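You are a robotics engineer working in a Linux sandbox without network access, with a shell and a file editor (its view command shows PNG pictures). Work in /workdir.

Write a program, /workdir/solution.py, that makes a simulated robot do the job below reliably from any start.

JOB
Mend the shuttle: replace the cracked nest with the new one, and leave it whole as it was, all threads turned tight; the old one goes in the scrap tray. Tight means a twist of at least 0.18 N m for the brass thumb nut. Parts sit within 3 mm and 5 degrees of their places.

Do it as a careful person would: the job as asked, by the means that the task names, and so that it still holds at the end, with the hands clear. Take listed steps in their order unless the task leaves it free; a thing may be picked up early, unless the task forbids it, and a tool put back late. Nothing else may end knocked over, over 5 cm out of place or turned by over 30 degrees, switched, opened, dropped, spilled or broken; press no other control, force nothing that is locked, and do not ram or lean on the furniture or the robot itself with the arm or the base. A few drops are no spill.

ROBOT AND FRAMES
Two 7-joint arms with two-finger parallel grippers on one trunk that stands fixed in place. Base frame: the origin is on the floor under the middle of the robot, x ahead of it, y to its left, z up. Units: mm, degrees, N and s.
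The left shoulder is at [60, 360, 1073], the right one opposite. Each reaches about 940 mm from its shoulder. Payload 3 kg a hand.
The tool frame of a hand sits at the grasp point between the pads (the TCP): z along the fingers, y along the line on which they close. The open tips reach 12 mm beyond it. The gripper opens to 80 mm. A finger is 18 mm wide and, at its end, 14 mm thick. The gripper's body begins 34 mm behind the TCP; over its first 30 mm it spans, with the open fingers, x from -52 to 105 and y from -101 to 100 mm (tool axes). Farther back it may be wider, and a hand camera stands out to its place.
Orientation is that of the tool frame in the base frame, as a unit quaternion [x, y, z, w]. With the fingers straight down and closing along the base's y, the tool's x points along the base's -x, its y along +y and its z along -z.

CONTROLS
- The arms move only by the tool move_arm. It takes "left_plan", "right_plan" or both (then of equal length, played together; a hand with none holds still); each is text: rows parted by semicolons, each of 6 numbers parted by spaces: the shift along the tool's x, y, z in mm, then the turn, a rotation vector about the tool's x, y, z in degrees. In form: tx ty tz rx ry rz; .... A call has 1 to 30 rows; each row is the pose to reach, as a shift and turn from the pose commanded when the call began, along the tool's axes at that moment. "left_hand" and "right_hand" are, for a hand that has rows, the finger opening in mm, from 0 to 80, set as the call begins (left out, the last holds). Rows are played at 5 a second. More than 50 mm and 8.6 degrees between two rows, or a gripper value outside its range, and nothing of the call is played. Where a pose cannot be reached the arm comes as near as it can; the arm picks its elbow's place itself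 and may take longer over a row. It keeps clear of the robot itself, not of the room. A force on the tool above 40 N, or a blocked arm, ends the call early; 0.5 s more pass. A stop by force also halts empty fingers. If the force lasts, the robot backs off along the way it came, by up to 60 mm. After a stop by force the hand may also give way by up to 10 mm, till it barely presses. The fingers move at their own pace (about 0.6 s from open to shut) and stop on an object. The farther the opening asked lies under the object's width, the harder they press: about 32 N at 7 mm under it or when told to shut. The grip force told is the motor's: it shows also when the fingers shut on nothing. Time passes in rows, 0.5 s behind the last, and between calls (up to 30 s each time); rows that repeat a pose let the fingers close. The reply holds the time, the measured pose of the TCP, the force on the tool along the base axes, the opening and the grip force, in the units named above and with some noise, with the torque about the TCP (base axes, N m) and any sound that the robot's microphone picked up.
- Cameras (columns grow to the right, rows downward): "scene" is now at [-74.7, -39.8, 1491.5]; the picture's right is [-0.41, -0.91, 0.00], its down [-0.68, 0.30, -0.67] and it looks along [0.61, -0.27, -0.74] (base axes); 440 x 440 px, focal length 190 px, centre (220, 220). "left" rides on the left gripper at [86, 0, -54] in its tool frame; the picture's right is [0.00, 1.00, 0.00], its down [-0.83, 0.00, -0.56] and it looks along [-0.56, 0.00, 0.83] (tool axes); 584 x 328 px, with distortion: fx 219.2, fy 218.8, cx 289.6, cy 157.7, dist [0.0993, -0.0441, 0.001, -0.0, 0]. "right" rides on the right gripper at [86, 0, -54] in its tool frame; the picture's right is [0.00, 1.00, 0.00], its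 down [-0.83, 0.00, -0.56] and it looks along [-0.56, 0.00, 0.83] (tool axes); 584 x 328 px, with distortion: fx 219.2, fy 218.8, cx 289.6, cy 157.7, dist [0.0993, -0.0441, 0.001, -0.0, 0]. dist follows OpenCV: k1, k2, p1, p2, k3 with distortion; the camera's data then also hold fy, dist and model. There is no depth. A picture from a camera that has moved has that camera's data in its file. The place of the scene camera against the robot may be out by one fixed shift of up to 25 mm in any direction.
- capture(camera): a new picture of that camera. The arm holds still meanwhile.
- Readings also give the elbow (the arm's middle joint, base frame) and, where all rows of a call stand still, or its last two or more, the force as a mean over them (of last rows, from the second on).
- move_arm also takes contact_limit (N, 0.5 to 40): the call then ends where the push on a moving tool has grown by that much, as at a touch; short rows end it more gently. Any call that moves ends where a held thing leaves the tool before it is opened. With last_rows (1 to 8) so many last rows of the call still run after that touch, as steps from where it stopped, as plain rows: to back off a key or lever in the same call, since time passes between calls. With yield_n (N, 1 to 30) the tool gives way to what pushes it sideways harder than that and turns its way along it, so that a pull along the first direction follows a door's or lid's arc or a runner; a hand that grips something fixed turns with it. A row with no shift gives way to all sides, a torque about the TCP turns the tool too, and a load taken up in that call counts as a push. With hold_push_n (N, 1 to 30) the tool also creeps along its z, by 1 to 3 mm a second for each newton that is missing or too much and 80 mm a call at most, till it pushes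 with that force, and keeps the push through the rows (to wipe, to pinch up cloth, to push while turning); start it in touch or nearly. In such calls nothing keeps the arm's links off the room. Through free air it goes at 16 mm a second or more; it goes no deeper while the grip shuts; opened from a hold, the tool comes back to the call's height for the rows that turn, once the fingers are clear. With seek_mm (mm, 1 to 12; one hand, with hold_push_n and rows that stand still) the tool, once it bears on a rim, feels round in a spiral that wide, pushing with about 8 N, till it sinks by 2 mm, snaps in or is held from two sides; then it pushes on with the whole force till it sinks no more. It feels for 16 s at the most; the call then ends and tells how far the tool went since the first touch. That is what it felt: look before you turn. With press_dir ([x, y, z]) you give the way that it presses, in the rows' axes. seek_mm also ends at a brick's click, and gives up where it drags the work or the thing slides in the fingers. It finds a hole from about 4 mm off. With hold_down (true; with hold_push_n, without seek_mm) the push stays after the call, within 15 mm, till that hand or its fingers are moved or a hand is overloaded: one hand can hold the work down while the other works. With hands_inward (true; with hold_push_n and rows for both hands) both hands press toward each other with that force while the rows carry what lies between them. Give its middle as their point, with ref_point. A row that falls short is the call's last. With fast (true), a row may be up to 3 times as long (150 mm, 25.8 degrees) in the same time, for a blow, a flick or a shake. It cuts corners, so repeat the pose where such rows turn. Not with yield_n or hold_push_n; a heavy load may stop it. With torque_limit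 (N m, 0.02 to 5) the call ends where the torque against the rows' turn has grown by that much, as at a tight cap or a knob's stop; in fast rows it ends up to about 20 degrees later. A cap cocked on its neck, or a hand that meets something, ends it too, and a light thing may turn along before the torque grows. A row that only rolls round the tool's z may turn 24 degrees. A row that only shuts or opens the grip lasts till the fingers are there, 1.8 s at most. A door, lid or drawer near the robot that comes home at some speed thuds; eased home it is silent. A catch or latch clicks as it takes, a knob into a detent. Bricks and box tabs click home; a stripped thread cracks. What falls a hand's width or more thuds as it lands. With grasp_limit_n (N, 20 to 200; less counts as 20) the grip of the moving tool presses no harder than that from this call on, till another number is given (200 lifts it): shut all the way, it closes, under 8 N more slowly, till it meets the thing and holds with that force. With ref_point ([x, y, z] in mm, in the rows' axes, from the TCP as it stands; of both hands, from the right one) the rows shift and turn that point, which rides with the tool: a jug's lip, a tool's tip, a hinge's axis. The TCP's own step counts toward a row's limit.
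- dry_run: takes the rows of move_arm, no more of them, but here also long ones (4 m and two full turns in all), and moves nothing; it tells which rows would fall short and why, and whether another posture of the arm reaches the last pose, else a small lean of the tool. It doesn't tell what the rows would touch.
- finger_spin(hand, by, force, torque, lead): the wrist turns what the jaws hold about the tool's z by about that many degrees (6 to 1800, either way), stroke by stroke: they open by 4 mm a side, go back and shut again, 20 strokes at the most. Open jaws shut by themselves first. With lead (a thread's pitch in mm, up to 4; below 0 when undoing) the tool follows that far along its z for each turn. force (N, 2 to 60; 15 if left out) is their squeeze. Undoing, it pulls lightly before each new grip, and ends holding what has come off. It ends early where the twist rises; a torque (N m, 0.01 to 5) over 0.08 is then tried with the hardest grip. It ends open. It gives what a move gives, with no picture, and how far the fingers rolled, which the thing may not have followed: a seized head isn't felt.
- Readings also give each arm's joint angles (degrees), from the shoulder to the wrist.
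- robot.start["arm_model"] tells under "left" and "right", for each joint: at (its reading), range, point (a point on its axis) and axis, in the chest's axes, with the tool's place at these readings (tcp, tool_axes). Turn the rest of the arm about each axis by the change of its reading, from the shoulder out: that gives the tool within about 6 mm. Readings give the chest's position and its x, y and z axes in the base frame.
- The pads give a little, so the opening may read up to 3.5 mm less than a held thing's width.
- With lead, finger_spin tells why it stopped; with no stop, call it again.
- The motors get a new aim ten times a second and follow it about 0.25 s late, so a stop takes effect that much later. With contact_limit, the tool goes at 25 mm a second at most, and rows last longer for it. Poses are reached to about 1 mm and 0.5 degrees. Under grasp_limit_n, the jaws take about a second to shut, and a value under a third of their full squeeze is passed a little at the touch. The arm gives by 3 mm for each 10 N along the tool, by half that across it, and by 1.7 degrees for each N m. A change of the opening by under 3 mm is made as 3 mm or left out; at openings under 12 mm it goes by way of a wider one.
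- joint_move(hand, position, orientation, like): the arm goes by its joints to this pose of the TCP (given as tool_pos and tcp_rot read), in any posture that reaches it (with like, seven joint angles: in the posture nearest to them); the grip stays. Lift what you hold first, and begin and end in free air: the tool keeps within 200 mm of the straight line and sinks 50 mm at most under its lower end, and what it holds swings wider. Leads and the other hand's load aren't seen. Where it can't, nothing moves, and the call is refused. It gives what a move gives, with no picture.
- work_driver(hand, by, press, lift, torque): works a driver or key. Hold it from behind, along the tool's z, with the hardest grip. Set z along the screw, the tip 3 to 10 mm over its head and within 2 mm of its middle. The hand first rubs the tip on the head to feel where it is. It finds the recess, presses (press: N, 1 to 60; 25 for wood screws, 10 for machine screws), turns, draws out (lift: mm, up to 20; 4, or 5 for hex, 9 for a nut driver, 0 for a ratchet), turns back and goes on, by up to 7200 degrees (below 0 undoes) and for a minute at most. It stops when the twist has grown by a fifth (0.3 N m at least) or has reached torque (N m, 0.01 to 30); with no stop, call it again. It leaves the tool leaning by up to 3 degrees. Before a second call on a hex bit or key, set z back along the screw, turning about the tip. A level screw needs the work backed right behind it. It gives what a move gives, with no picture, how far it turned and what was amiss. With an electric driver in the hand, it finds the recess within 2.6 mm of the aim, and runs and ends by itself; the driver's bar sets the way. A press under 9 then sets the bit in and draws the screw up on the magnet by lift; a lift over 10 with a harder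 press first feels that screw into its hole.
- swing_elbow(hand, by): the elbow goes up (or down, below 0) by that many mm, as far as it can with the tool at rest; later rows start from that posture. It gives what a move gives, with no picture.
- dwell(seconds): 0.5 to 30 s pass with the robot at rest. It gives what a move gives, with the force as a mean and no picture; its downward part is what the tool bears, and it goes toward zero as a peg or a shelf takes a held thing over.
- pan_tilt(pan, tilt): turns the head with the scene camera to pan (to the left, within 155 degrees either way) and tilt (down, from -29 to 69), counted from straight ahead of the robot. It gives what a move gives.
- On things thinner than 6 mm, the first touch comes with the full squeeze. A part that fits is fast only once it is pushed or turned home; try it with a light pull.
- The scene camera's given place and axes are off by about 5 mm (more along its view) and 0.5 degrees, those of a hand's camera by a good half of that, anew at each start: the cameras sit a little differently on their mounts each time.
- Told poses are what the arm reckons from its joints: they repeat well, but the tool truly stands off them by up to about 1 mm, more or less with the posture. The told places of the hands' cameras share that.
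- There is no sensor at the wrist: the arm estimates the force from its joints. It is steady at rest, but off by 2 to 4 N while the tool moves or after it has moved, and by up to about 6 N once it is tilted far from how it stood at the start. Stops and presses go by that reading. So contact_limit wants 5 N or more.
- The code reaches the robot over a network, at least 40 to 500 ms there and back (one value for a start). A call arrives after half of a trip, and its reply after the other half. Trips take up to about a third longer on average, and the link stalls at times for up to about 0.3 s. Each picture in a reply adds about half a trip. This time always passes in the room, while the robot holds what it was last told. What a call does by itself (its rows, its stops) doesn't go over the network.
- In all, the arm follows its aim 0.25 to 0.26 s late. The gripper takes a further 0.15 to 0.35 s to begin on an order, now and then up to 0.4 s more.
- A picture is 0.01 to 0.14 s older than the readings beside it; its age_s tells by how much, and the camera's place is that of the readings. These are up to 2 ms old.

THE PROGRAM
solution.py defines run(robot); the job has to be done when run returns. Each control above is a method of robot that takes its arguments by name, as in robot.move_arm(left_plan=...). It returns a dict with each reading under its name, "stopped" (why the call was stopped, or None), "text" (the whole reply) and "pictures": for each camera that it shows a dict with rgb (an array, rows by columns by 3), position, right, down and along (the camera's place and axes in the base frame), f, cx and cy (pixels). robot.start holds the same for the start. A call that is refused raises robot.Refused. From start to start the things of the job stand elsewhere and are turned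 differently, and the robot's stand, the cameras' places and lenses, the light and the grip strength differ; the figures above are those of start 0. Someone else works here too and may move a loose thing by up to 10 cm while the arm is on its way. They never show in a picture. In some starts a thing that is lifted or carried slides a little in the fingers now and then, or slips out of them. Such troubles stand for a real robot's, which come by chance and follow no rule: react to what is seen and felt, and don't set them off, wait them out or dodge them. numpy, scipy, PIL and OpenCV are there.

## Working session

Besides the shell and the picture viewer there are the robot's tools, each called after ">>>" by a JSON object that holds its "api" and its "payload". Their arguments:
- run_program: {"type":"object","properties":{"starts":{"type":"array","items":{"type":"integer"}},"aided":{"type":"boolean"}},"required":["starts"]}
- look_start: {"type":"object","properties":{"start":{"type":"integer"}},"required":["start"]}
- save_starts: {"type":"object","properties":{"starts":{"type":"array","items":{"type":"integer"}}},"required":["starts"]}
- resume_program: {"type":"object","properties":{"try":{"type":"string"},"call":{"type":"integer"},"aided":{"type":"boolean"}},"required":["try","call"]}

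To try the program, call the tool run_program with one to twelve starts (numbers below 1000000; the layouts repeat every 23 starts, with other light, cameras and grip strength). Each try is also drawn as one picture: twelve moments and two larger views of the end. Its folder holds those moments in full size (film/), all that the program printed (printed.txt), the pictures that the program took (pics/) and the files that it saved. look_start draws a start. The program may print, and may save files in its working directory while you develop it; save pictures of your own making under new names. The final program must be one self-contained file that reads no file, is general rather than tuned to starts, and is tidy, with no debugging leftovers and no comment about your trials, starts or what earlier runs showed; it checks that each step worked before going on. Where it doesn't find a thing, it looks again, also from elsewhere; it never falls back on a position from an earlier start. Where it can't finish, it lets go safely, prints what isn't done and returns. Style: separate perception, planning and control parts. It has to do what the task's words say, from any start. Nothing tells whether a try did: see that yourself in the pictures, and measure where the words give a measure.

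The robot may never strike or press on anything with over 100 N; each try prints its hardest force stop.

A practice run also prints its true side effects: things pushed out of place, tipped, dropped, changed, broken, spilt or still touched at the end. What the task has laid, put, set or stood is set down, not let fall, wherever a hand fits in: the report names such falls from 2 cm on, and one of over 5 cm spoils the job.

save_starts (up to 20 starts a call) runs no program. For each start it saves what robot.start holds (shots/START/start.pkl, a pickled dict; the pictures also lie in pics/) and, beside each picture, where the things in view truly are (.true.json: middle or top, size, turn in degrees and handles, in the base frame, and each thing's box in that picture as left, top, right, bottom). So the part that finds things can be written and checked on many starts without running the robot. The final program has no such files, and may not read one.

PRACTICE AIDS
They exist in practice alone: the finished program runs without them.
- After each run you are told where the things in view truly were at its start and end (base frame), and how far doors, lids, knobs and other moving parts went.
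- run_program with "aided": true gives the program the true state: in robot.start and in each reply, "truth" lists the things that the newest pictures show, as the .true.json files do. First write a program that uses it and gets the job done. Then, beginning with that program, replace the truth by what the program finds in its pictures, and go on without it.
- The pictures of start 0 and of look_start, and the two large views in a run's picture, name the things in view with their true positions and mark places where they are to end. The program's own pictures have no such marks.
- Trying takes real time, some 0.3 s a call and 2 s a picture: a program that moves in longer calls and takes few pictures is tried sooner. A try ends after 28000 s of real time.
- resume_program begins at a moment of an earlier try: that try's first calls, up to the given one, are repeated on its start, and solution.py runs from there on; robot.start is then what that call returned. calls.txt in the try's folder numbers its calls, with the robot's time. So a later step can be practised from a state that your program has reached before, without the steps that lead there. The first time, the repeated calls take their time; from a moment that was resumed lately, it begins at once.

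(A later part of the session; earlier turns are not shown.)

```bash
cd /workdir && ls && wc -l dev/src/* && sed -n 88,260p runs/016_start0/log.txt | cut -c1-170
```

```text
dev
pics
runs
shots
solution.py
start0
tab.py
tmp
    7 dev/src/00_head.py
  215 dev/src/10_geometry.py
   91 dev/src/20_shapes.py
  176 dev/src/30_view.py
  187 dev/src/40_find.py
   86 dev/src/45_room.py
  143 dev/src/50_scene.py
  302 dev/src/60_plan.py
   97 dev/src/70_arm.py
  497 dev/src/80_job.py
 1801 total
 155.1 #79    move_ plan=11 hand=39.0 -> [ 769.6 -206.4  776.2] [-100.4    0.1    0.2] w 38.7 g 0.0 F [-0.6, 1.2, -0.8] Tz 0.09 j3,4 [-20.9, 78.8] ey -241.0 
 156.6 #80    move_ plan=2 hand=0.0 -> [ 770.2 -206.4  776.2] [-100.1    0.1    0.2] w 26.8 g 31.7 F [-0.7, 2.3, -0.1] Tz 0.12 j3,4 [-20.8, 78.7] ey -241.9 
 159.1 #81    move_ plan=10 -> [ 770.4 -207.2  777.1] [120.4   0.3   0. ] w 26.8 g 31.9 F [-0.6, -1.9, 0.1] Tz 0.06 j3,4 [19.0, 79.0] ey -345.9 
 162.1 #82    move_ plan=11 hand=39.0 -> [ 770.2 -206.5  776.8] [-100.3   -0.1    0.1] w 38.7 g 0.1 F [-0.2, -0.1, 1.2] Tz 0.09 j3,4 [-21.2, 78.8] ey -241.0 
 163.6 #83    move_ plan=2 hand=0.0 -> [ 770.3 -205.8  777.1] [-99.7   0.   -0. ] w 26.5 g 32.1 F [1.9, 1.9, 0.3] Tz 0.09 j3,4 [-21.1, 78.8] ey -241.0 
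 166.2 #84    move_ plan=10 -> [ 770.5 -207.7  777.8] [120.5  -0.1   0.1] w 26.5 g 32.0 F [1.1, -3.0, 0.6] Tz -0.03 j3,4 [18.9, 79.1] ey -346.0 
 167.5 #85    move_ plan=8 contact_limit=6 -> [ 770.6 -207.7  777.8] [120.7   0.1   0.1] w 26.5 g 31.5 F [0.1, -0.7, 0.8] Tz 0.05 j3,4 [18.9, 79.1] ey -346.0 stopped in r
 168.3 #86    move_ plan=1 -> [ 770.5 -207.7  777.8] [120.5   0.1   0.1] w 26.5 g 32.4 F [3.5, -0.5, 0.4] Tz 0.05 j3,4 [18.8, 79.2] ey -346.0 
 171.5 #87    move_ plan=11 hand=39.0 -> [ 770.3 -207.3  778. ] [-100.5    0.3   -0.1] w 38.5 g 0.0 F [-1.9, 0.3, 0.6] Tz 0.11 j3,4 [-20.0, 79.3] ey -244.1 
 172.9 #88    move_ plan=2 hand=0.0 -> [ 770.1 -206.3  778.2] [-100.1    0.    -0.2] w 26.8 g 32.2 F [1.8, 1.5, 0.3] Tz 0.03 j3,4 [-20.0, 79.1] ey -244.0 
 175.5 #89    move_ plan=10 -> [ 770.1 -207.2  779.2] [120.4  -0.1   0.1] w 26.8 g 32.0 F [2.6, -3.0, 1.0] Tz 0.13 j3,4 [19.9, 79.2] ey -348.1 
 176.9 #90    move_ plan=8 contact_limit=6 -> [ 770.1 -207.2  779.2] [120.4  -0.1   0.1] w 26.8 g 31.8 F [0.1, -1.1, 1.1] Tz 0.12 j3,4 [19.8, 79.1] ey -348.1 stopped in r
 177.7 #91    move_ plan=1 -> [ 770.1 -207.2  779.2] [120.3   0.1   0.1] w 26.8 g 31.5 F [3.1, -1.3, 1.0] Tz 0.11 j3,4 [19.8, 79.2] ey -348.1 
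 180.9 #92    move_ plan=11 hand=39.0 -> [ 769.8 -206.9  779. ] [-100.9    0.3   -0.1] w 38.7 g 0.1 F [-0.7, -1.5, 0.2] Tz 0.17 j3,4 [-19.2, 79.5] ey -246.1 
 181.8 #93    move_ plan=2 hand=0.0 -> [ 770.1 -206.4  779.1] [-99.8  -0.1  -0.1] w 26.5 g 31.9 F [0.7, -0.5, -0.1] Tz 0.05 j3,4 [-19.2, 79.2] ey -245.9 
 184.4 #94    move_ plan=10 -> [ 769.9 -207.1  779.8] [120.5   0.3   0. ] w 26.5 g 32.3 F [1.2, -0.4, 0.7] Tz 0.14 j3,4 [20.4, 79.3] ey -348.9 
 186.6 #95    move_ plan=8 contact_limit=6 -> [ 769.4 -206.6  788.2] [120.4   0.3   0. ] w 26.5 g 31.9 F [1.1, 0.0, -0.6] Tz 0.03 j3,4 [20.6, 79.8] ey -349.8 
 187.6 #96    move_ plan=1 contact_limit=15 -> [ 769.3 -206.3  797.7] [120.4   0.3   0. ] w 26.5 g 31.6 F [-1.6, 0.4, -1.8] Tz -0.06 j3,4 [20.9, 80.2] ey -350.1 
 187.6 #97    . in_hand 0.91 [ 0.2 -0.   4.7] axis [  0.2  -0.  -57.3] (0.0s)
 187.6 #97    . observe shuttle 0.81 [ 769.6 -244.9  720.5] h90.0 t0.0, orange 0.99, brass 0.96 ERR tray [-2.9 -0.1  0.4] ERR new nest [-0.3 -1.4  0.2] ERR second nut [ 0
 187.6 #97 SET_ASIDE
 187.6 #97 SET_DOWN
 190.3 #98    move_ plan=9 -> [ 637.6 -166.3  785.3] [60.3  0.4 -0.2] w 26.5 g 31.6 F [0.2, 1.7, -1.6] Tz 0.02 j3,4 [10.8, 112.3] ey -311.1 
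 190.3 #99    . in_hand 0.94 [-0.1 -0.   5. ] axis [  0.6  -0.  -57.3] (0.0s)
 190.3 #99    . observe orange 1.00, brass 0.85 ERR tray [-2.9 -0.5  0.4] ERR new nest [-0.3 -1.4  0.2] (0.1s)
 191.3 #100    move_ plan=1 -> [ 637.6 -166.5  784.9] [59.8  0.6 -0.2] w 26.5 g 32.2 F [0.2, 1.6, -1.9] Tz -0.02 j3,4 [10.6, 112.3] ey -311.1 
 195.0 #101    move_ plan=10 contact_limit=6 -> [ 637.8 -166.2  737.2] [59.8  0.6 -0.2] w 26.5 g 31.8 F [0.3, 1.7, -1.7] Tz 0.1 j3,4 [9.2, 109.9] ey -305.1 stopped in row
 195.0 #101    . touch_down 0.1 (0.0s)
 196.2 #102    move_ plan=1 hand=38.5 -> [ 637.8 -166.2  737.2] [59.8  0.6 -0.2] w 38.5 g 0.1 F [0.2, 1.8, -1.7] Tz 0.09 j3,4 [9.2, 109.9] ey -305.1 
 199.0 #103    move_ plan=2 contact_limit=15 -> [ 636.7 -167.   791.9] [59.8  0.6 -0.2] w 38.5 g 0.0 F [0.1, 0.5, -0.9] Tz 0.12 j3,4 [11.0, 112.7] ey -311.9 
 199.0 #104    . observe orange 1.00, brass 0.85, brass 0.92 ERR tray [-2.9 -0.4  0.4] ERR new nest [-0.3 -1.4  0.2] (0.2s)
 199.0 #104 SCRAP old nest
 199.0 #104 PICK_UP old nest
 199.0 #104    . grasp old nest [ 769.6 -244.9  750.5] [90. -0. -0.] off [0. 0. 6.] op 57 (0.1s)
 201.0 #105    move_ plan=5 hand=57.0 -> [ 769.8 -245.5  805.7] [90.1 -0.  -0.2] w 56.7 g 0.1 F [-0.2, 0.3, -1.0] Tz 0.0 j3,4 [15.9, 82.9] ey -354.9 
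 201.0 #106    . observe shuttle 0.82 [ 769.7 -244.4  719.9] h90.1 t0.0, orange 0.99, brass 0.89, brass 0.96 ERR tray [-5.  -0.2  0.4] ERR new nest [-0.3 -1.4  0.2] (0.1s
 201.0 #106    . grasp old nest [ 769.7 -244.4  749.9] [90.1 -0.  -0. ] off [0. 0. 6.] op 57 (0.1s)
 202.1 #107    move_ plan=1 hand=57.0 -> [ 770.  -244.3  804.6] [90.1 -0.  -0.2] w 56.7 g 0.1 F [0.8, 1.2, -0.6] Tz 0.01 j3,4 [15.8, 82.8] ey -354.0 
 204.9 #108    move_ plan=2 contact_limit=8 -> [ 770.4 -243.5  750.1] [90.1 -0.  -0.2] w 56.7 g 0.0 F [-0.3, -0.1, -1.2] Tz -0.05 j3,4 [14.5, 79.9] ey -351.0 
 204.9 #109    . observe shuttle 0.68 [ 770.2 -244.5  720.1] h90.0 t0.0, brass 0.88, brass 0.93 ERR tray [-5.  -0.2  0.4] ERR new nest [-0.3 -1.4  0.2] (0.1s)
 207.1 #110    move_ plan=2 hand=0.0 -> [ 769.8 -243.8  750.1] [90.1  0.2  0.3] w 39.8 g 32.0 F [-0.4, 0.6, 0.4] Tz 0.05 j3,4 [14.3, 80.6] ey -351.0 
 209.8 #111    move_ plan=2 contact_limit=15 -> [ 769.6 -243.7  805.1] [90.1  0.2  0.3] w 39.8 g 31.5 F [-1.4, 0.9, -0.5] Tz -0.02 j3,4 [15.6, 83.3] ey -353.0 
 209.8 #112    . in_hand 0.91 [ 1.  -0.   6.3] axis [  0.6  -0.3 -57.3] (0.0s)
 209.8 #112    . observe shuttle 0.85 [ 769.7 -244.6  720.2] h90.2 t0.0, brass 0.89, brass 0.96 ERR tray [-5.  -0.2  0.4] ERR new nest [-0.3 -1.4  0.2] (0.1s)
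 209.8 #112 SET_DOWN
 210.9 #113    move_ plan=1 -> [ 769.6 -243.6  811.1] [90.1  0.2  0.3] w 39.8 g 32.3 F [-0.9, -0.2, -2.2] Tz 0.03 j3,4 [15.7, 83.5] ey -354.0 
 214.6 #114    move_ plan=15 -> [711.7   0.3 790.9] [-1.7  0.3  0.1] w 39.8 g 32.0 F [-1.0, 1.3, -0.5] Tz 0.02 j3,4 [0.8, 72.9] ey -212.0 
 214.6 #115    . in_hand 0.92 [ 1.4 -0.1  6.1] axis [  0.5  -0.4 -57.3] (0.0s)
 214.6 #115    . observe orange 0.90 ERR tray [ 2.4 -0.   0.4] ERR new nest [-0.3 -1.4  0.2] (0.1s)
 215.8 #116    move_ plan=2 -> [719.4   1.2 790.3] [-1.   0.5  0.6] w 39.8 g 32.5 F [-0.2, -0.9, -1.7] Tz 0.02 j3,4 [0.7, 69.4] ey -211.0 
 215.8 #117    . in_hand 0.93 [ 1.4 -0.1  6.1] axis [  0.5  -0.4 -57.3] (0.0s)
 215.8 #117    . observe orange 0.93 ERR new nest [-0.3 -1.4  0.2] (0.1s)
 216.8 #118    move_ plan=1 -> [716.9   1.1 790.8] [-1.   0.3  0.6] w 39.8 g 32.1 F [0.2, 0.5, -1.7] Tz 0.08 j3,4 [0.8, 70.6] ey -210.9 
 220.5 #119    move_ plan=10 contact_limit=6 -> [716.7   0.8 742.2] [-1.   0.2  0.2] w 39.8 g 31.8 F [-1.5, 0.4, 0.3] Tz 0.09 j3,4 [0.8, 67.9] ey -208.0 stopped in row 9 
 220.5 #119    . touch_down -0.0 (0.0s)
 221.7 #120    move_ plan=1 hand=51.8 -> [716.8   0.7 742.2] [-1.   0.6  0. ] w 51.7 g 0.0 F [-1.9, 0.4, -0.3] Tz 0.1 j3,4 [1.1, 67.5] ey -209.0 
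 224.5 #121    move_ plan=2 contact_limit=15 -> [716.3   1.2 797.2] [-1.   0.6  0. ] w 51.7 g 0.0 F [-0.8, 0.6, -0.5] Tz 0.09 j3,4 [1.1, 71.1] ey -212.9 
 224.5 #122    . observe orange 0.91, olive 0.91 ERR tray [-1.3  0.2  0.4] ERR new nest [-0.3 -1.4  0.2] (0.1s)
 224.5 #122 FIT new nest
 224.5 #122 PICK_UP new nest
 224.5 #122    . grasp new nest [ 641.7 -405.4  735.2] [47.6 -0.  -0. ] off [0. 0. 3.] op 57 (0.0s)
 225.9 #123    joint  -> [717.    0.5 797. ] [-1.   0.7  0. ] w 51.7 g 0.1 F [-1.7, 0.0, -0.7] Tz 0.07 j3,4 [-9.7, 70.8] ey -191.7 
 229.1 #124    move_ plan=13 hand=57.0 -> [ 641.4 -405.7  789.9] [47.5  0.   0.1] w 56.7 g 0.1 F [-2.0, 1.5, -1.7] Tz 0.19 j3,4 [-3.8, 118.9] ey -366.9 
 229.1 #125    . anywhere brass 0.00 None (0.0s)
 229.1 #125    . observe green 0.92, brass 0.07 ERR tray [-1.3  0.2  0.4] (0.1s)
 229.1 #125    . grasp new nest [ 642.2 -403.9  735.2] [47.5 -0.  -0. ] off [0. 0. 3.] op 57 (0.1s)
 230.1 #126    move_ plan=1 hand=57.0 -> [ 642.5 -403.1  790.1] [47.5  0.   0.1] w 56.7 g 0.0 F [-1.4, 0.1, -1.6] Tz 0.07 j3,4 [-3.8, 118.7] ey -366.0 
 232.9 #127    move_ plan=2 contact_limit=8 -> [ 642.4 -404.2  734.9] [47.5  0.   0.1] w 56.7 g 0.0 F [-0.7, 0.1, 0.3] Tz 0.1 j3,4 [-2.9, 116.2] ey -369.1 
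 232.9 #128    . observe green 0.87 ERR tray [-1.3  0.2  0.4] (0.0s)
 234.9 #129    move_ plan=2 hand=0.0 -> [ 642.1 -404.3  734.8] [47.5  0.   0.1] w 39.8 g 31.7 F [-0.5, 0.4, -0.1] Tz 0.06 j3,4 [-2.9, 116.3] ey -369.1 
 237.7 #130    move_ plan=2 contact_limit=15 -> [ 642.  -404.3  789.8] [47.5  0.3  0. ] w 39.8 g 31.8 F [-1.2, 0.9, -1.5] Tz 0.04 j3,4 [-3.3, 118.8] ey -367.9 
 237.7 #131    . in_hand 0.89 [-0.7 -0.1  3.1] axis [  0.6  -0.1 -57.3] (0.0s)
 237.7 #131    . observe brass 0.95 ERR tray [-1.3  0.2  0.4] ERR second nut [-0.5  2.7  0.1] (0.1s)
 240.7 #132    move_ plan=11 -> [ 769.9 -244.7  789.1] [89.8  0.2  0.1] w 39.8 g 32.0 F [-0.7, 0.5, -1.5] Tz 0.06 j3,4 [6.2, 82.8] ey -329.0 
 240.7 #133    . in_hand 0.85 [-0.8 -0.   3.1] axis [  0.6  -0.2 -57.3] (0.0s)
 240.7 #133    . observe shuttle 0.84 [ 769.6 -244.9  720.2] h90.2 t0.0, brass 0.88, brass 0.96 ERR tray [-1.3  0.2  0.4] (0.2s)
 241.8 #134    move_ plan=1 -> [ 769.6 -246.1  786.4] [89.8  0.2  0.1] w 39.8 g 32.2 F [0.2, 0.8, -0.1] Tz 0.09 j3,4 [6.2, 82.8] ey -328.9 
 242.6 #135    move_ plan=1 -> [ 769.5 -246.   786.2] [90.2  0.7  0.2] w 39.8 g 32.0 F [-0.1, -0.2, -0.8] Tz 0.12 j3,4 [5.9, 82.9] ey -328.0 
 244.2 #136    move_ plan=10 contact_limit=6 -> [ 769.7 -245.5  769.2] [90.2  0.7  0.2] w 39.8 g 32.5 F [0.5, 0.9, -2.3] Tz 0.07 j3,4 [5.8, 82.0] ey -327.0 stopped in row
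 244.2 #136    . touch_down 22.0 (0.0s)
 244.2 #136 SEEK
 262.6 #137    move_ plan=2 hold_push_n=8 seek_mm=4 -> [ 770.1 -244.4  745.8] [88.5  0.6  0.2] w 39.8 g 32.0 F [1.7, -6.2, 8.5] Tz 0.94 j3,4 [6.4, 80.3] ey -327.8 the rig
 264.0 #138    move_ plan=5 contact_limit=6 -> [ 770.1 -244.4  745.8] [88.7  0.6  0.2] w 39.8 g 32.0 F [1.6, -0.8, -0.3] Tz 0.2 j3,4 [6.4, 80.3] ey -327.8 stopped in row 
 264.0 #138    . touch_down -1.4 (0.0s)
 265.1 #139    move_ plan=1 hand=51.8 -> [ 770.  -244.4  745.7] [88.7  0.6  0.2] w 52.0 g 0.1 F [0.5, -0.2, -0.1] Tz 0.14 j3,4 [6.4, 80.4] ey -327.8 
 267.9 #140    move_ plan=2 contact_limit=15 -> [ 770.6 -244.1  800.3] [88.7  0.6  0.2] w 52.0 g 0.1 F [0.4, -0.6, -1.9] Tz 0.09 j3,4 [7.2, 83.0] ey -330.9 
 267.9 #141    . observe shuttle 0.75 [ 769.6 -244.4  719.8] h90.0 t0.0, brass 0.88, brass 0.97 ERR tray [-1.3  0.2  0.4] (0.1s)
 267.9 #141    . gauge new nest 0.7 (0.0s)
 267.9 #141 START_THREAD first nut
 267.9 #141 PICK_UP first nut
 267.9 #141    . grasp first nut [ 656.3 -256.7  735.1] [105.  -0.   0.] off [0. 0. 3.] op 44 (0.0s)
 269.8 #142    move_ plan=4 hand=44.0 -> [ 656.2 -257.   790.5] [104.9  -0.1   0.1] w 43.9 g 0.1 F [-1.1, 0.7, 0.1] Tz 0.16 j3,4 [11.2, 113.9] ey -351.0 
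 269.8 #143    . observe brass 0.94, brass 0.95 ERR tray [-1.3  0.2  0.4] (0.1s)
 269.8 #143    . grasp first nut [ 656.1 -256.3  735.1] [105.  -0.   0.] off [0. 0. 3.] op 44 (0.0s)
 270.8 #144    move_ plan=1 hand=44.0 -> [ 656.6 -255.9  790.5] [104.8  -0.1   0.1] w 43.9 g 0.1 F [-1.0, -0.2, 0.1] Tz 0.03 j3,4 [11.2, 113.7] ey -350.9 
 273.6 #145    move_ plan=2 contact_limit=8 -> [ 655.6 -256.2  734.7] [105.   -0.2   0. ] w 43.9 g 0.1 F [-0.3, 0.4, -0.1] Tz 0.04 j3,4 [9.5, 111.3] ey -348.0 
 273.6 #146    . observe brass 0.92, brass 0.95 ERR tray [-1.3  0.2  0.4] ERR second nut [-0.8  1.3  0.1] (0.1s)
 275.7 #147    move_ plan=2 hand=0.0 -> [ 655.5 -255.4  734.7] [105.    0.1  -0.2] w 26.5 g 32.1 F [-1.4, 0.7, 0.0] Tz 0.16 j3,4 [9.2, 111.1] ey -346.9 
 278.5 #148    move_ plan=2 contact_limit=15 -> [ 655.6 -255.7  789.3] [105.    0.1  -0.2] w 26.5 g 31.8 F [-0.5, 0.7, -1.5] Tz 0.07 j3,4 [11.2, 113.7] ey -351.0 
 278.5 #149    . in_hand 0.92 [ 0.8 -0.   2.9] axis [  0.   -0.  -57.3] (0.0s)
 278.5 #149    . observe  ERR tray [-1.3  0.2  0.4] (0.0s)
 280.7 #150    move_ plan=7 -> [ 769.2 -281.6  788.9] [120.2   0.1   0.1] w 26.5 g 32.0 F [-1.1, 2.0, 0.6] Tz 0.13 j3,4 [13.8, 84.4] ey -366.1 
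 280.7 #151    . in_hand 0.92 [ 1.5 -0.1  2.4] axis [ -0.    0.1 -57.3] (0.0s)
 280.7 #151    . anywhere brass 0.48 [ 631.  -160.8  726.2] h136.0 t180.0 (0.4s)
 280.7 #151    . observe shuttle 0.74 [ 769.9 -244.8  720.3] h90.0 t0.0, brass 0.74 ERR tray [-1.3  0.2  0.4] ERR second nut [-1.3  0.9  0.1] (0.5s)
 282.1 #152    move_ plan=1 -> [ 769.4 -281.6  787.2] [120.2   0.1   0.1] w 26.5 g 32.0 F [-1.1, 2.3, -0.3] Tz 0.08 j3,4 [13.8, 84.4] ey -365.9 
 284.0 #153    move_ plan=10 contact_limit=6 -> [ 769.5 -281.8  777.7] [120.1  -0.4  -0.1] w 26.5 g 31.8 F [-1.3, 0.0, 0.9] Tz 0.06 j3,4 [13.8, 83.5] ey -366.1 stopped in
 284.0 #153    . touch_down 0.5 (0.0s)
 288.6 #154    move_ plan=20 hold_push_n=5 -> [ 771.  -283.3  777. ] [-40.   -0.5   0.1] w 26.5 g 31.9 F [-3.2, -0.6, 2.2] Tz 0.15 j3,4 [-15.0, 83.4] ey -286.0 
 290.5 #155    move_ plan=7 hold_push_n=5 -> [ 770.1 -284.2  776.6] [-96.1  -0.3   0.1] w 26.5 g 32.0 F [-5.9, 2.5, 5.3] Tz 0.07 j3,4 [-24.2, 82.7] ey -261.0 
 292.6 #156    move_ plan=8 contact_limit=6 -> [ 770.1 -284.2  776.6] [-96.   -0.3   0.1] w 26.5 g 32.6 F [-2.0, 1.6, 0.5] Tz 0.05 j3,4 [-24.2, 82.8] ey -261.0 stopped in
 293.4 #157    move_ plan=1 -> [ 770.1 -284.3  776.6] [-96.   -0.3   0.1] w 26.5 g 31.9 F [-4.5, 3.6, 1.4] Tz 0.06 j3,4 [-24.2, 82.8] ey -261.0 
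 293.4 #157 TIGHTEN first nut
 296.4 #158    move_ plan=11 hand=39.0 -> [ 770.4 -284.8  777.4] [120.5   0.5  -0.1] w 38.5 g 0.0 F [-2.4, -0.4, -1.7] Tz 0.05 j3,4 [16.0, 83.6] ey -372.9 
 297.4 #159    move_ plan=2 hand=0.0 -> [ 770.9 -283.9  777.4] [119.7   0.6   0.2] w 26.5 g 32.1 F [2.0, -1.7, -0.5] Tz 0.16 j3,4 [15.8, 83.5] ey -371.9 
 300.0 #160    move_ plan=10 torque_limit=0.3 -> [ 770.3 -281.7  776.6] [-100.5    0.2    0. ] w 26.5 g 31.7 F [2.1, 3.1, 0.4] Tz 0.21 j3,4 [-23.8, 82.9] ey -261.9 
 303.6 #161    move_ plan=11 hand=39.0 -> [ 769.5 -283.   777.3] [120.5   0.2  -0.1] w 38.5 g 0.0 F [-0.8, -0.9, 0.2] Tz -0.1 j3,4 [17.0, 83.4] ey -375.1 
 304.6 #162    move_ plan=2 hand=0.0 -> [ 770.  -283.   775.8] [119.7  -0.1   0.2] w 26.5 g 32.2 F [-0.7, 1.3, 0.8] Tz 0.14 j3,4 [17.0, 83.4] ey -375.9 
 307.2 #163    move_ plan=10 torque_limit=0.3 -> [ 770.  -282.7  775. ] [-100.3    0.2   -0.1] w 26.5 g 31.9 F [0.8, 2.3, -0.2] Tz 0.11 j3,4 [-23.2, 83.0] ey -263.0 
 310.1 #164    move_ plan=11 hand=39.0 -> [ 769.9 -283.5  775.4] [120.3  -0.3  -0. ] w 38.5 g 0.0 F [-0.1, 1.2, -0.6] Tz 0.06 j3,4 [16.1, 83.4] ey -373.1 
 311.6 #165    move_ plan=2 hand=0.0 -> [ 770.2 -282.7  775.6] [120.3   0.1   0.1] w 26.8 g 32.1 F [1.0, 1.4, -0.4] Tz 0.17 j3,4 [15.9, 83.3] ey -371.9 
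 314.2 #166    move_ plan=10 torque_limit=0.3 -> [ 770.  -282.6  774.6] [-100.3    0.1   -0.1] w 26.8 g 32.1 F [0.1, 0.8, -1.7] Tz 0.14 j3,4 [-22.8, 83.0] ey -263.8 
 317.4 #167    move_ plan=11 hand=39.0 -> [ 770.1 -283.   775.1] [120.3   0.3  -0.1] w 38.7 g 0.1 F [-0.8, 0.5, -0.3] Tz 0.07 j3,4 [16.4, 83.3] ey -373.0 
 318.9 #168    move_ plan=2 hand=0.0 -> [ 770.1 -282.8  774.6] [119.7   0.3  -0.1] w 26.8 g 31.9 F [0.0, 0.5, 0.6] Tz 0.11 j3,4 [16.3, 83.3] ey -372.8 
 321.4 #169    move_ plan=10 torque_limit=0.3 -> [ 770.2 -282.7  774. ] [-100.2    0.    -0. ] w 26.8 g 32.7 F [-0.3, 0.3, 0.9] Tz 0.09 j3,4 [-23.8, 82.7] ey -262.1 
 324.4 #170    move_ plan=11 hand=39.0 -> [ 769.5 -282.8  774.4] [120.5   0.3  -0.2] w 39.0 g 0.0 F [-1.0, -0.6, 0.8] Tz 0.08 j3,4 [16.9, 83.3] ey -375.0 
 325.9 #171    move_ plan=2 hand=0.0 -> [ 770.3 -283.1  774.5] [119.7   0.    0.2] w 27.0 g 32.4 F [-0.3, -1.9, 0.0] Tz 0.06 j3,4 [16.9, 83.2] ey -375.0 
 328.4 #172    move_ plan=10 torque_limit=0.3 -> [ 770.3 -282.6  773.5] [-100.2    0.3   -0.2] w 27.0 g 31.6 F [-0.4, 1.0, -0.8] Tz 0.02 j3,4 [-22.9, 83.0] ey -263.9 
 331.6 #173    move_ plan=11 hand=39.0 -> [ 770.2 -283.2  774.2] [120.5  -0.4   0. ] w 39.0 g 0.0 F [0.7, -0.1, -0.1] Tz 0.01 j3,4 [16.7, 83.1] ey -374.8 
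 332.6 #174    move_ plan=2 hand=0.0 -> [ 770.  -282.5  773.9] [119.7  -0.3  -0. ] w 26.8 g 32.2 F [-2.4, 0.8, 0.4] Tz 0.08 j3,4 [16.4, 83.1] ey -373.1 
 335.2 #175    move_ plan=10 torque_limit=0.3 -> [ 769.8 -283.5  773.1] [-100.5    0.    -0. ] w 26.8 g 31.5 F [-3.1, -1.5, 1.5] Tz 0.03 j3,4 [-24.0, 82.7] ey -260.9 
 338.4 #176    move_ plan=11 hand=39.0 -> [ 770.3 -282.6  773. ] [120.4   0.2  -0.1] w 39.0 g 0.0 F [-2.1, 0.5, -1.2] Tz 0.22 j3,4 [16.8, 83.0] ey -374.0 
 339.8 #177    move_ plan=2 hand=0.0 -> [ 770.3 -283.2  772.9] [120.2   0.1  -0.1] w 26.8 g 32.2 F [-1.8, -0.2, -0.6] Tz 0.03 j3,4 [16.8, 83.0] ey -375.0 
 342.4 #178    move_ plan=10 torque_limit=0.3 -> [ 770.2 -282.4  772. ] [-100.2    0.3    0. ] w 26.8 g 32.0 F [-0.8, 0.7, 1.4] Tz 0.08 j3,4 [-23.1, 82.7] ey -263.1 
 345.6 #179    move_ plan=11 hand=39.0 -> [ 770.4 -282.6  771.3] [120.2   0.2  -0.1] w 38.7 g 0.1 F [0.3, 1.3, -0.3] Tz 0.05 j3,4 [16.0, 82.9] ey -371.9 
 346.6 #180    move_ plan=2 hand=0.0 -> [ 769.8 -282.3  771.9] [120.    0.1  -0.1] w 26.5 g 32.3 F [-3.3, 0.5, 3.5] Tz 0.1 j3,4 [15.9, 83.2] ey -372.0 
 348.7 #181    move_ plan=10 torque_limit=0.3 -> [ 769.4 -282.7  771.4] [-23.4  -0.1  -0.1] w 26.5 g 31.9 F [-2.7, 3.4, 1.5] Tz 0.11 j3,4 [-9.5, 83.8] ey -300.9 stopped i
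 348.7 #181 NIP_UP first nut 40.0
 350.4 #182    move_ plan=4 hand=39.0 -> [ 770.3 -283.   771.5] [40.6 -0.1 -0.1] w 38.5 g 0.0 F [0.1, 0.5, 0.0] Tz 0.05 j3,4 [2.7, 83.6] ey -335.0 
 351.4 #183    move_ plan=2 hand=0.0 -> [ 770.3 -282.7  771.6] [40.2 -0.1 -0.2] w 26.8 g 32.3 F [-2.4, 1.8, 0.3] Tz 0.12 j3,4 [2.7, 83.5] ey -335.0 
 357.2 #184    move_ plan=16 torque_limit=0.4 -> [ 770.5 -282.7  771.5] [16.4 -0.  -0. ] w 26.8 g 31.7 F [1.0, 0.2, 0.2] Tz 0.19 j3,4 [-1.8, 83.5] ey -322.1 
 358.2 #185    dwell seconds=0.5 -> [ 770.5 -282.7  771.5] [16.3 -0.  -0. ] w 26.8 g 32.2 F [0.9, 0.0, 0.2] Tz 0.03 j3,4 [-1.8, 83.5] ey -322.1 
 359.3 #186    dwell seconds=0.5 -> [ 770.5 -282.7  771.5] [16.3 -0.  -0. ] w 26.8 g 31.8 F [-0.5, -0.1, 0.9] Tz 0.04 j3,4 [-1.8, 83.5] ey -322.1 
 360.4 #187    dwell seconds=0.5 -> [ 770.5 -282.7  771.5] [16.2 -0.  -0. ] w 26.8 g 32.0 F [-1.5, 0.6, 1.2] Tz 0.2 j3,4 [-1.8, 83.5] ey -322.1 
 361.4 #188    dwell seconds=0.5 -> [ 770.5 -282.7  771.5] [16.2 -0.  -0. ] w 26.8 g 31.9 F [0.8, 0.6, 0.2] Tz 0.18 j3,4 [-1.8, 83.5] ey -322.1 
 361.4 #188    . twist 0.11 (0.0s)
 362.4 #189    move_ plan=1 hand=39.0 -> [ 770.5 -282.7  771.5] [16.2 -0.  -0. ] w 38.7 g 0.1 F [-0.7, 0.3, 0.2] Tz 0.09 j3,4 [-1.8, 83.5] ey -322.1 
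 363.4 #190    dwell seconds=0.5 -> [ 770.5 -282.7  771.5] [16.2 -0.  -0. ] w 38.7 g 0.1 F [-0.6, 0.4, 0.2] Tz 0.1 j3,4 [-1.8, 83.5] ey -322.1 
 364.5 #191    dwell seconds=0.5 -> [ 770.5 -282.7  771.5] [16.2 -0.  -0. ] w 38.7 g 0.1 F [-0.6, 0.5, 0.3] Tz 0.1 j3,4 [-1.8, 83.5] ey -322.1 
 365.6 #192    dwell seconds=0.5 -> [ 770.5 -282.7  771.5] [16.2 -0.  -0. ] w 38.7 g 0.1 F [-0.8, 0.3, 0.1] Tz 0.09 j3,4 [-1.8, 83.5] ey -322.1 
 366.6 #193    dwell seconds=0.5 -> [ 770.5 -282.7  771.5] [16.2 -0.  -0. ] w 38.7 g 0.2 F [-0.5, 0.4, 0.1] Tz 0.09 j3,4 [-1.8, 83.5] ey -322.1 
 366.6 #193    . twist 0.10 (0.0s)
 368.4 #194    move_ plan=6 hand=39.0 -> [ 770.8 -283.2  771.5] [120.4  -0.1   0.1] w 38.7 g 0.1 F [-2.7, 1.3, -0.3] Tz 0.0 j3,4 [17.6, 82.9] ey -377.1 
 369.4 #195    move_ plan=2 hand=0.0 -> [ 770.  -282.7  771.4] [119.9  -0.2   0. ] w 26.8 g 31.8 F [1.2, 1.8, -0.2] Tz 0.13 j3,4 [17.5, 83.0] ey -377.1 
 370.3 #196    move_ plan=10 torque_limit=0.3 -> [ 770.  -282.6  771.3] [115.7  -0.3   0.1] w 26.5 g 32.0 F [0.3, 1.6, -1.2] Tz 0.1 j3,4 [17.0, 83.1] ey -376.1 stopped in
 370.3 #196 NIP_UP first nut 40.0
 372.0 #197    move_ plan=5 hand=39.0 -> [ 769.9 -283.   771.1] [39.5 -0.1 -0.3] w 38.5 g 0.1 F [-1.4, 1.2, -0.3] Tz 0.24 j3,4 [3.4, 83.6] ey -336.9 
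 373.5 #198    move_ plan=2 hand=0.0 -> [ 770.  -282.9  771.3] [40.2  0.   0.1] w 26.5 g 31.7 F [0.0, 1.8, -0.3] Tz 0.12 j3,4 [3.3, 83.7] ey -337.0 
 378.5 #199    move_ plan=16 torque_limit=0.4 -> [ 770.  -282.9  771.3] [25.7 -0.  -0. ] w 26.5 g 31.7 F [0.0, -0.4, -0.3] Tz 0.17 j3,4 [0.7, 83.7] ey -329.0 stopped in r
 379.7 #200    move_ plan=1 hand=39.0 -> [ 770.  -282.9  771.3] [25.7 -0.  -0. ] w 38.5 g 0.0 F [0.1, -0.9, -0.3] Tz 0.14 j3,4 [0.7, 83.7] ey -329.0 
 380.6 #201    move_ plan=2 hand=39.0 -> [ 769.9 -281.9  771.4] [40.2  0.   0.1] w 38.5 g 0.2 F [0.7, 0.6, 0.3] Tz 0.06 j3,4 [3.3, 83.6] ey -336.1 
 382.1 #202    move_ plan=2 hand=0.0 -> [ 770.  -282.8  771.4] [40.2  0.1 -0. ] w 27.0 g 31.7 F [-3.5, 2.1, 2.5] Tz 0.06 j3,4 [3.4, 83.5] ey -337.1 
 385.6 #203    move_ plan=16 torque_limit=0.4 -> [ 769.9 -282.8  771.3] [26.6  0.1 -0. ] w 26.5 g 32.2 F [-0.6, -0.8, -0.6] Tz 0.08 j3,4 [0.9, 83.6] ey -329.9 stopped in 
 386.6 #204    move_ plan=1 hand=39.0 -> [ 769.9 -282.8  771.3] [26.7  0.1 -0. ] w 38.5 g 0.2 F [-1.0, -1.0, -0.7] Tz 0.1 j3,4 [1.0, 83.6] ey -329.9 
 387.6 #205    move_ plan=2 hand=39.0 -> [ 769.9 -282.7  771.4] [40.2  0.1  0.1] w 38.5 g 0.1 F [-1.5, -0.5, -0.7] Tz 0.06 j3,4 [3.4, 83.6] ey -337.0 
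 388.6 #206    move_ plan=2 hand=0.0 -> [ 769.8 -283.   771.4] [40.1  0.3  0. ] w 27.0 g 32.5 F [-0.6, 1.5, -0.3] Tz -0.04 j3,4 [3.4, 83.6] ey -337.0 
 392.5 #207    move_ plan=16 torque_limit=0.4 -> [ 769.6 -283.   771.3] [26.8  0.1 -0. ] w 26.5 g 31.9 F [-1.4, 1.2, 0.8] Tz 0.01 j3,4 [1.1, 83.7] ey -331.0 stopped in ro
 393.5 #208    move_ plan=1 hand=39.0 -> [ 769.6 -283.   771.3] [26.9  0.1 -0. ] w 38.5 g 0.1 F [-1.6, 1.0, 0.9] Tz 0.12 j3,4 [1.1, 83.7] ey -331.0 
 394.4 #209    move_ plan=2 hand=39.0 -> [ 769.6 -282.6  771.5] [40.4  0.1  0.1] w 38.5 g 0.0 F [-1.2, 1.4, 0.9] Tz -0.01 j3,4 [3.6, 83.6] ey -336.9 
 395.9 #210    move_ plan=2 hand=0.0 -> [ 769.7 -283.1  771.4] [40.2  0.3  0. ] w 27.0 g 32.1 F [-2.9, 1.2, 2.4] Tz 0.17 j3,4 [3.6, 83.6] ey -336.9 
 400.1 #211    move_ plan=16 torque_limit=0.4 -> [ 769.8 -282.8  771.2] [16.4  0.1 -0. ] w 26.8 g 32.5 F [-2.1, 1.4, -0.2] Tz 0.17 j3,4 [-0.7, 83.6] ey -324.9 
 401.2 #212    dwell seconds=0.5 -> [ 769.8 -282.8  771.2] [16.3  0.1 -0. ] w 26.8 g 32.1 F [-1.5, 1.6, -0.6] Tz 0.12 j3,4 [-0.7, 83.6] ey -324.9 
 402.2 #213    dwell seconds=0.5 -> [ 769.8 -282.8  771.2] [16.3  0.1 -0. ] w 26.8 g 32.0 F [-1.7, 1.5, -0.5] Tz 0.12 j3,4 [-0.7, 83.6] ey -324.9 
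```

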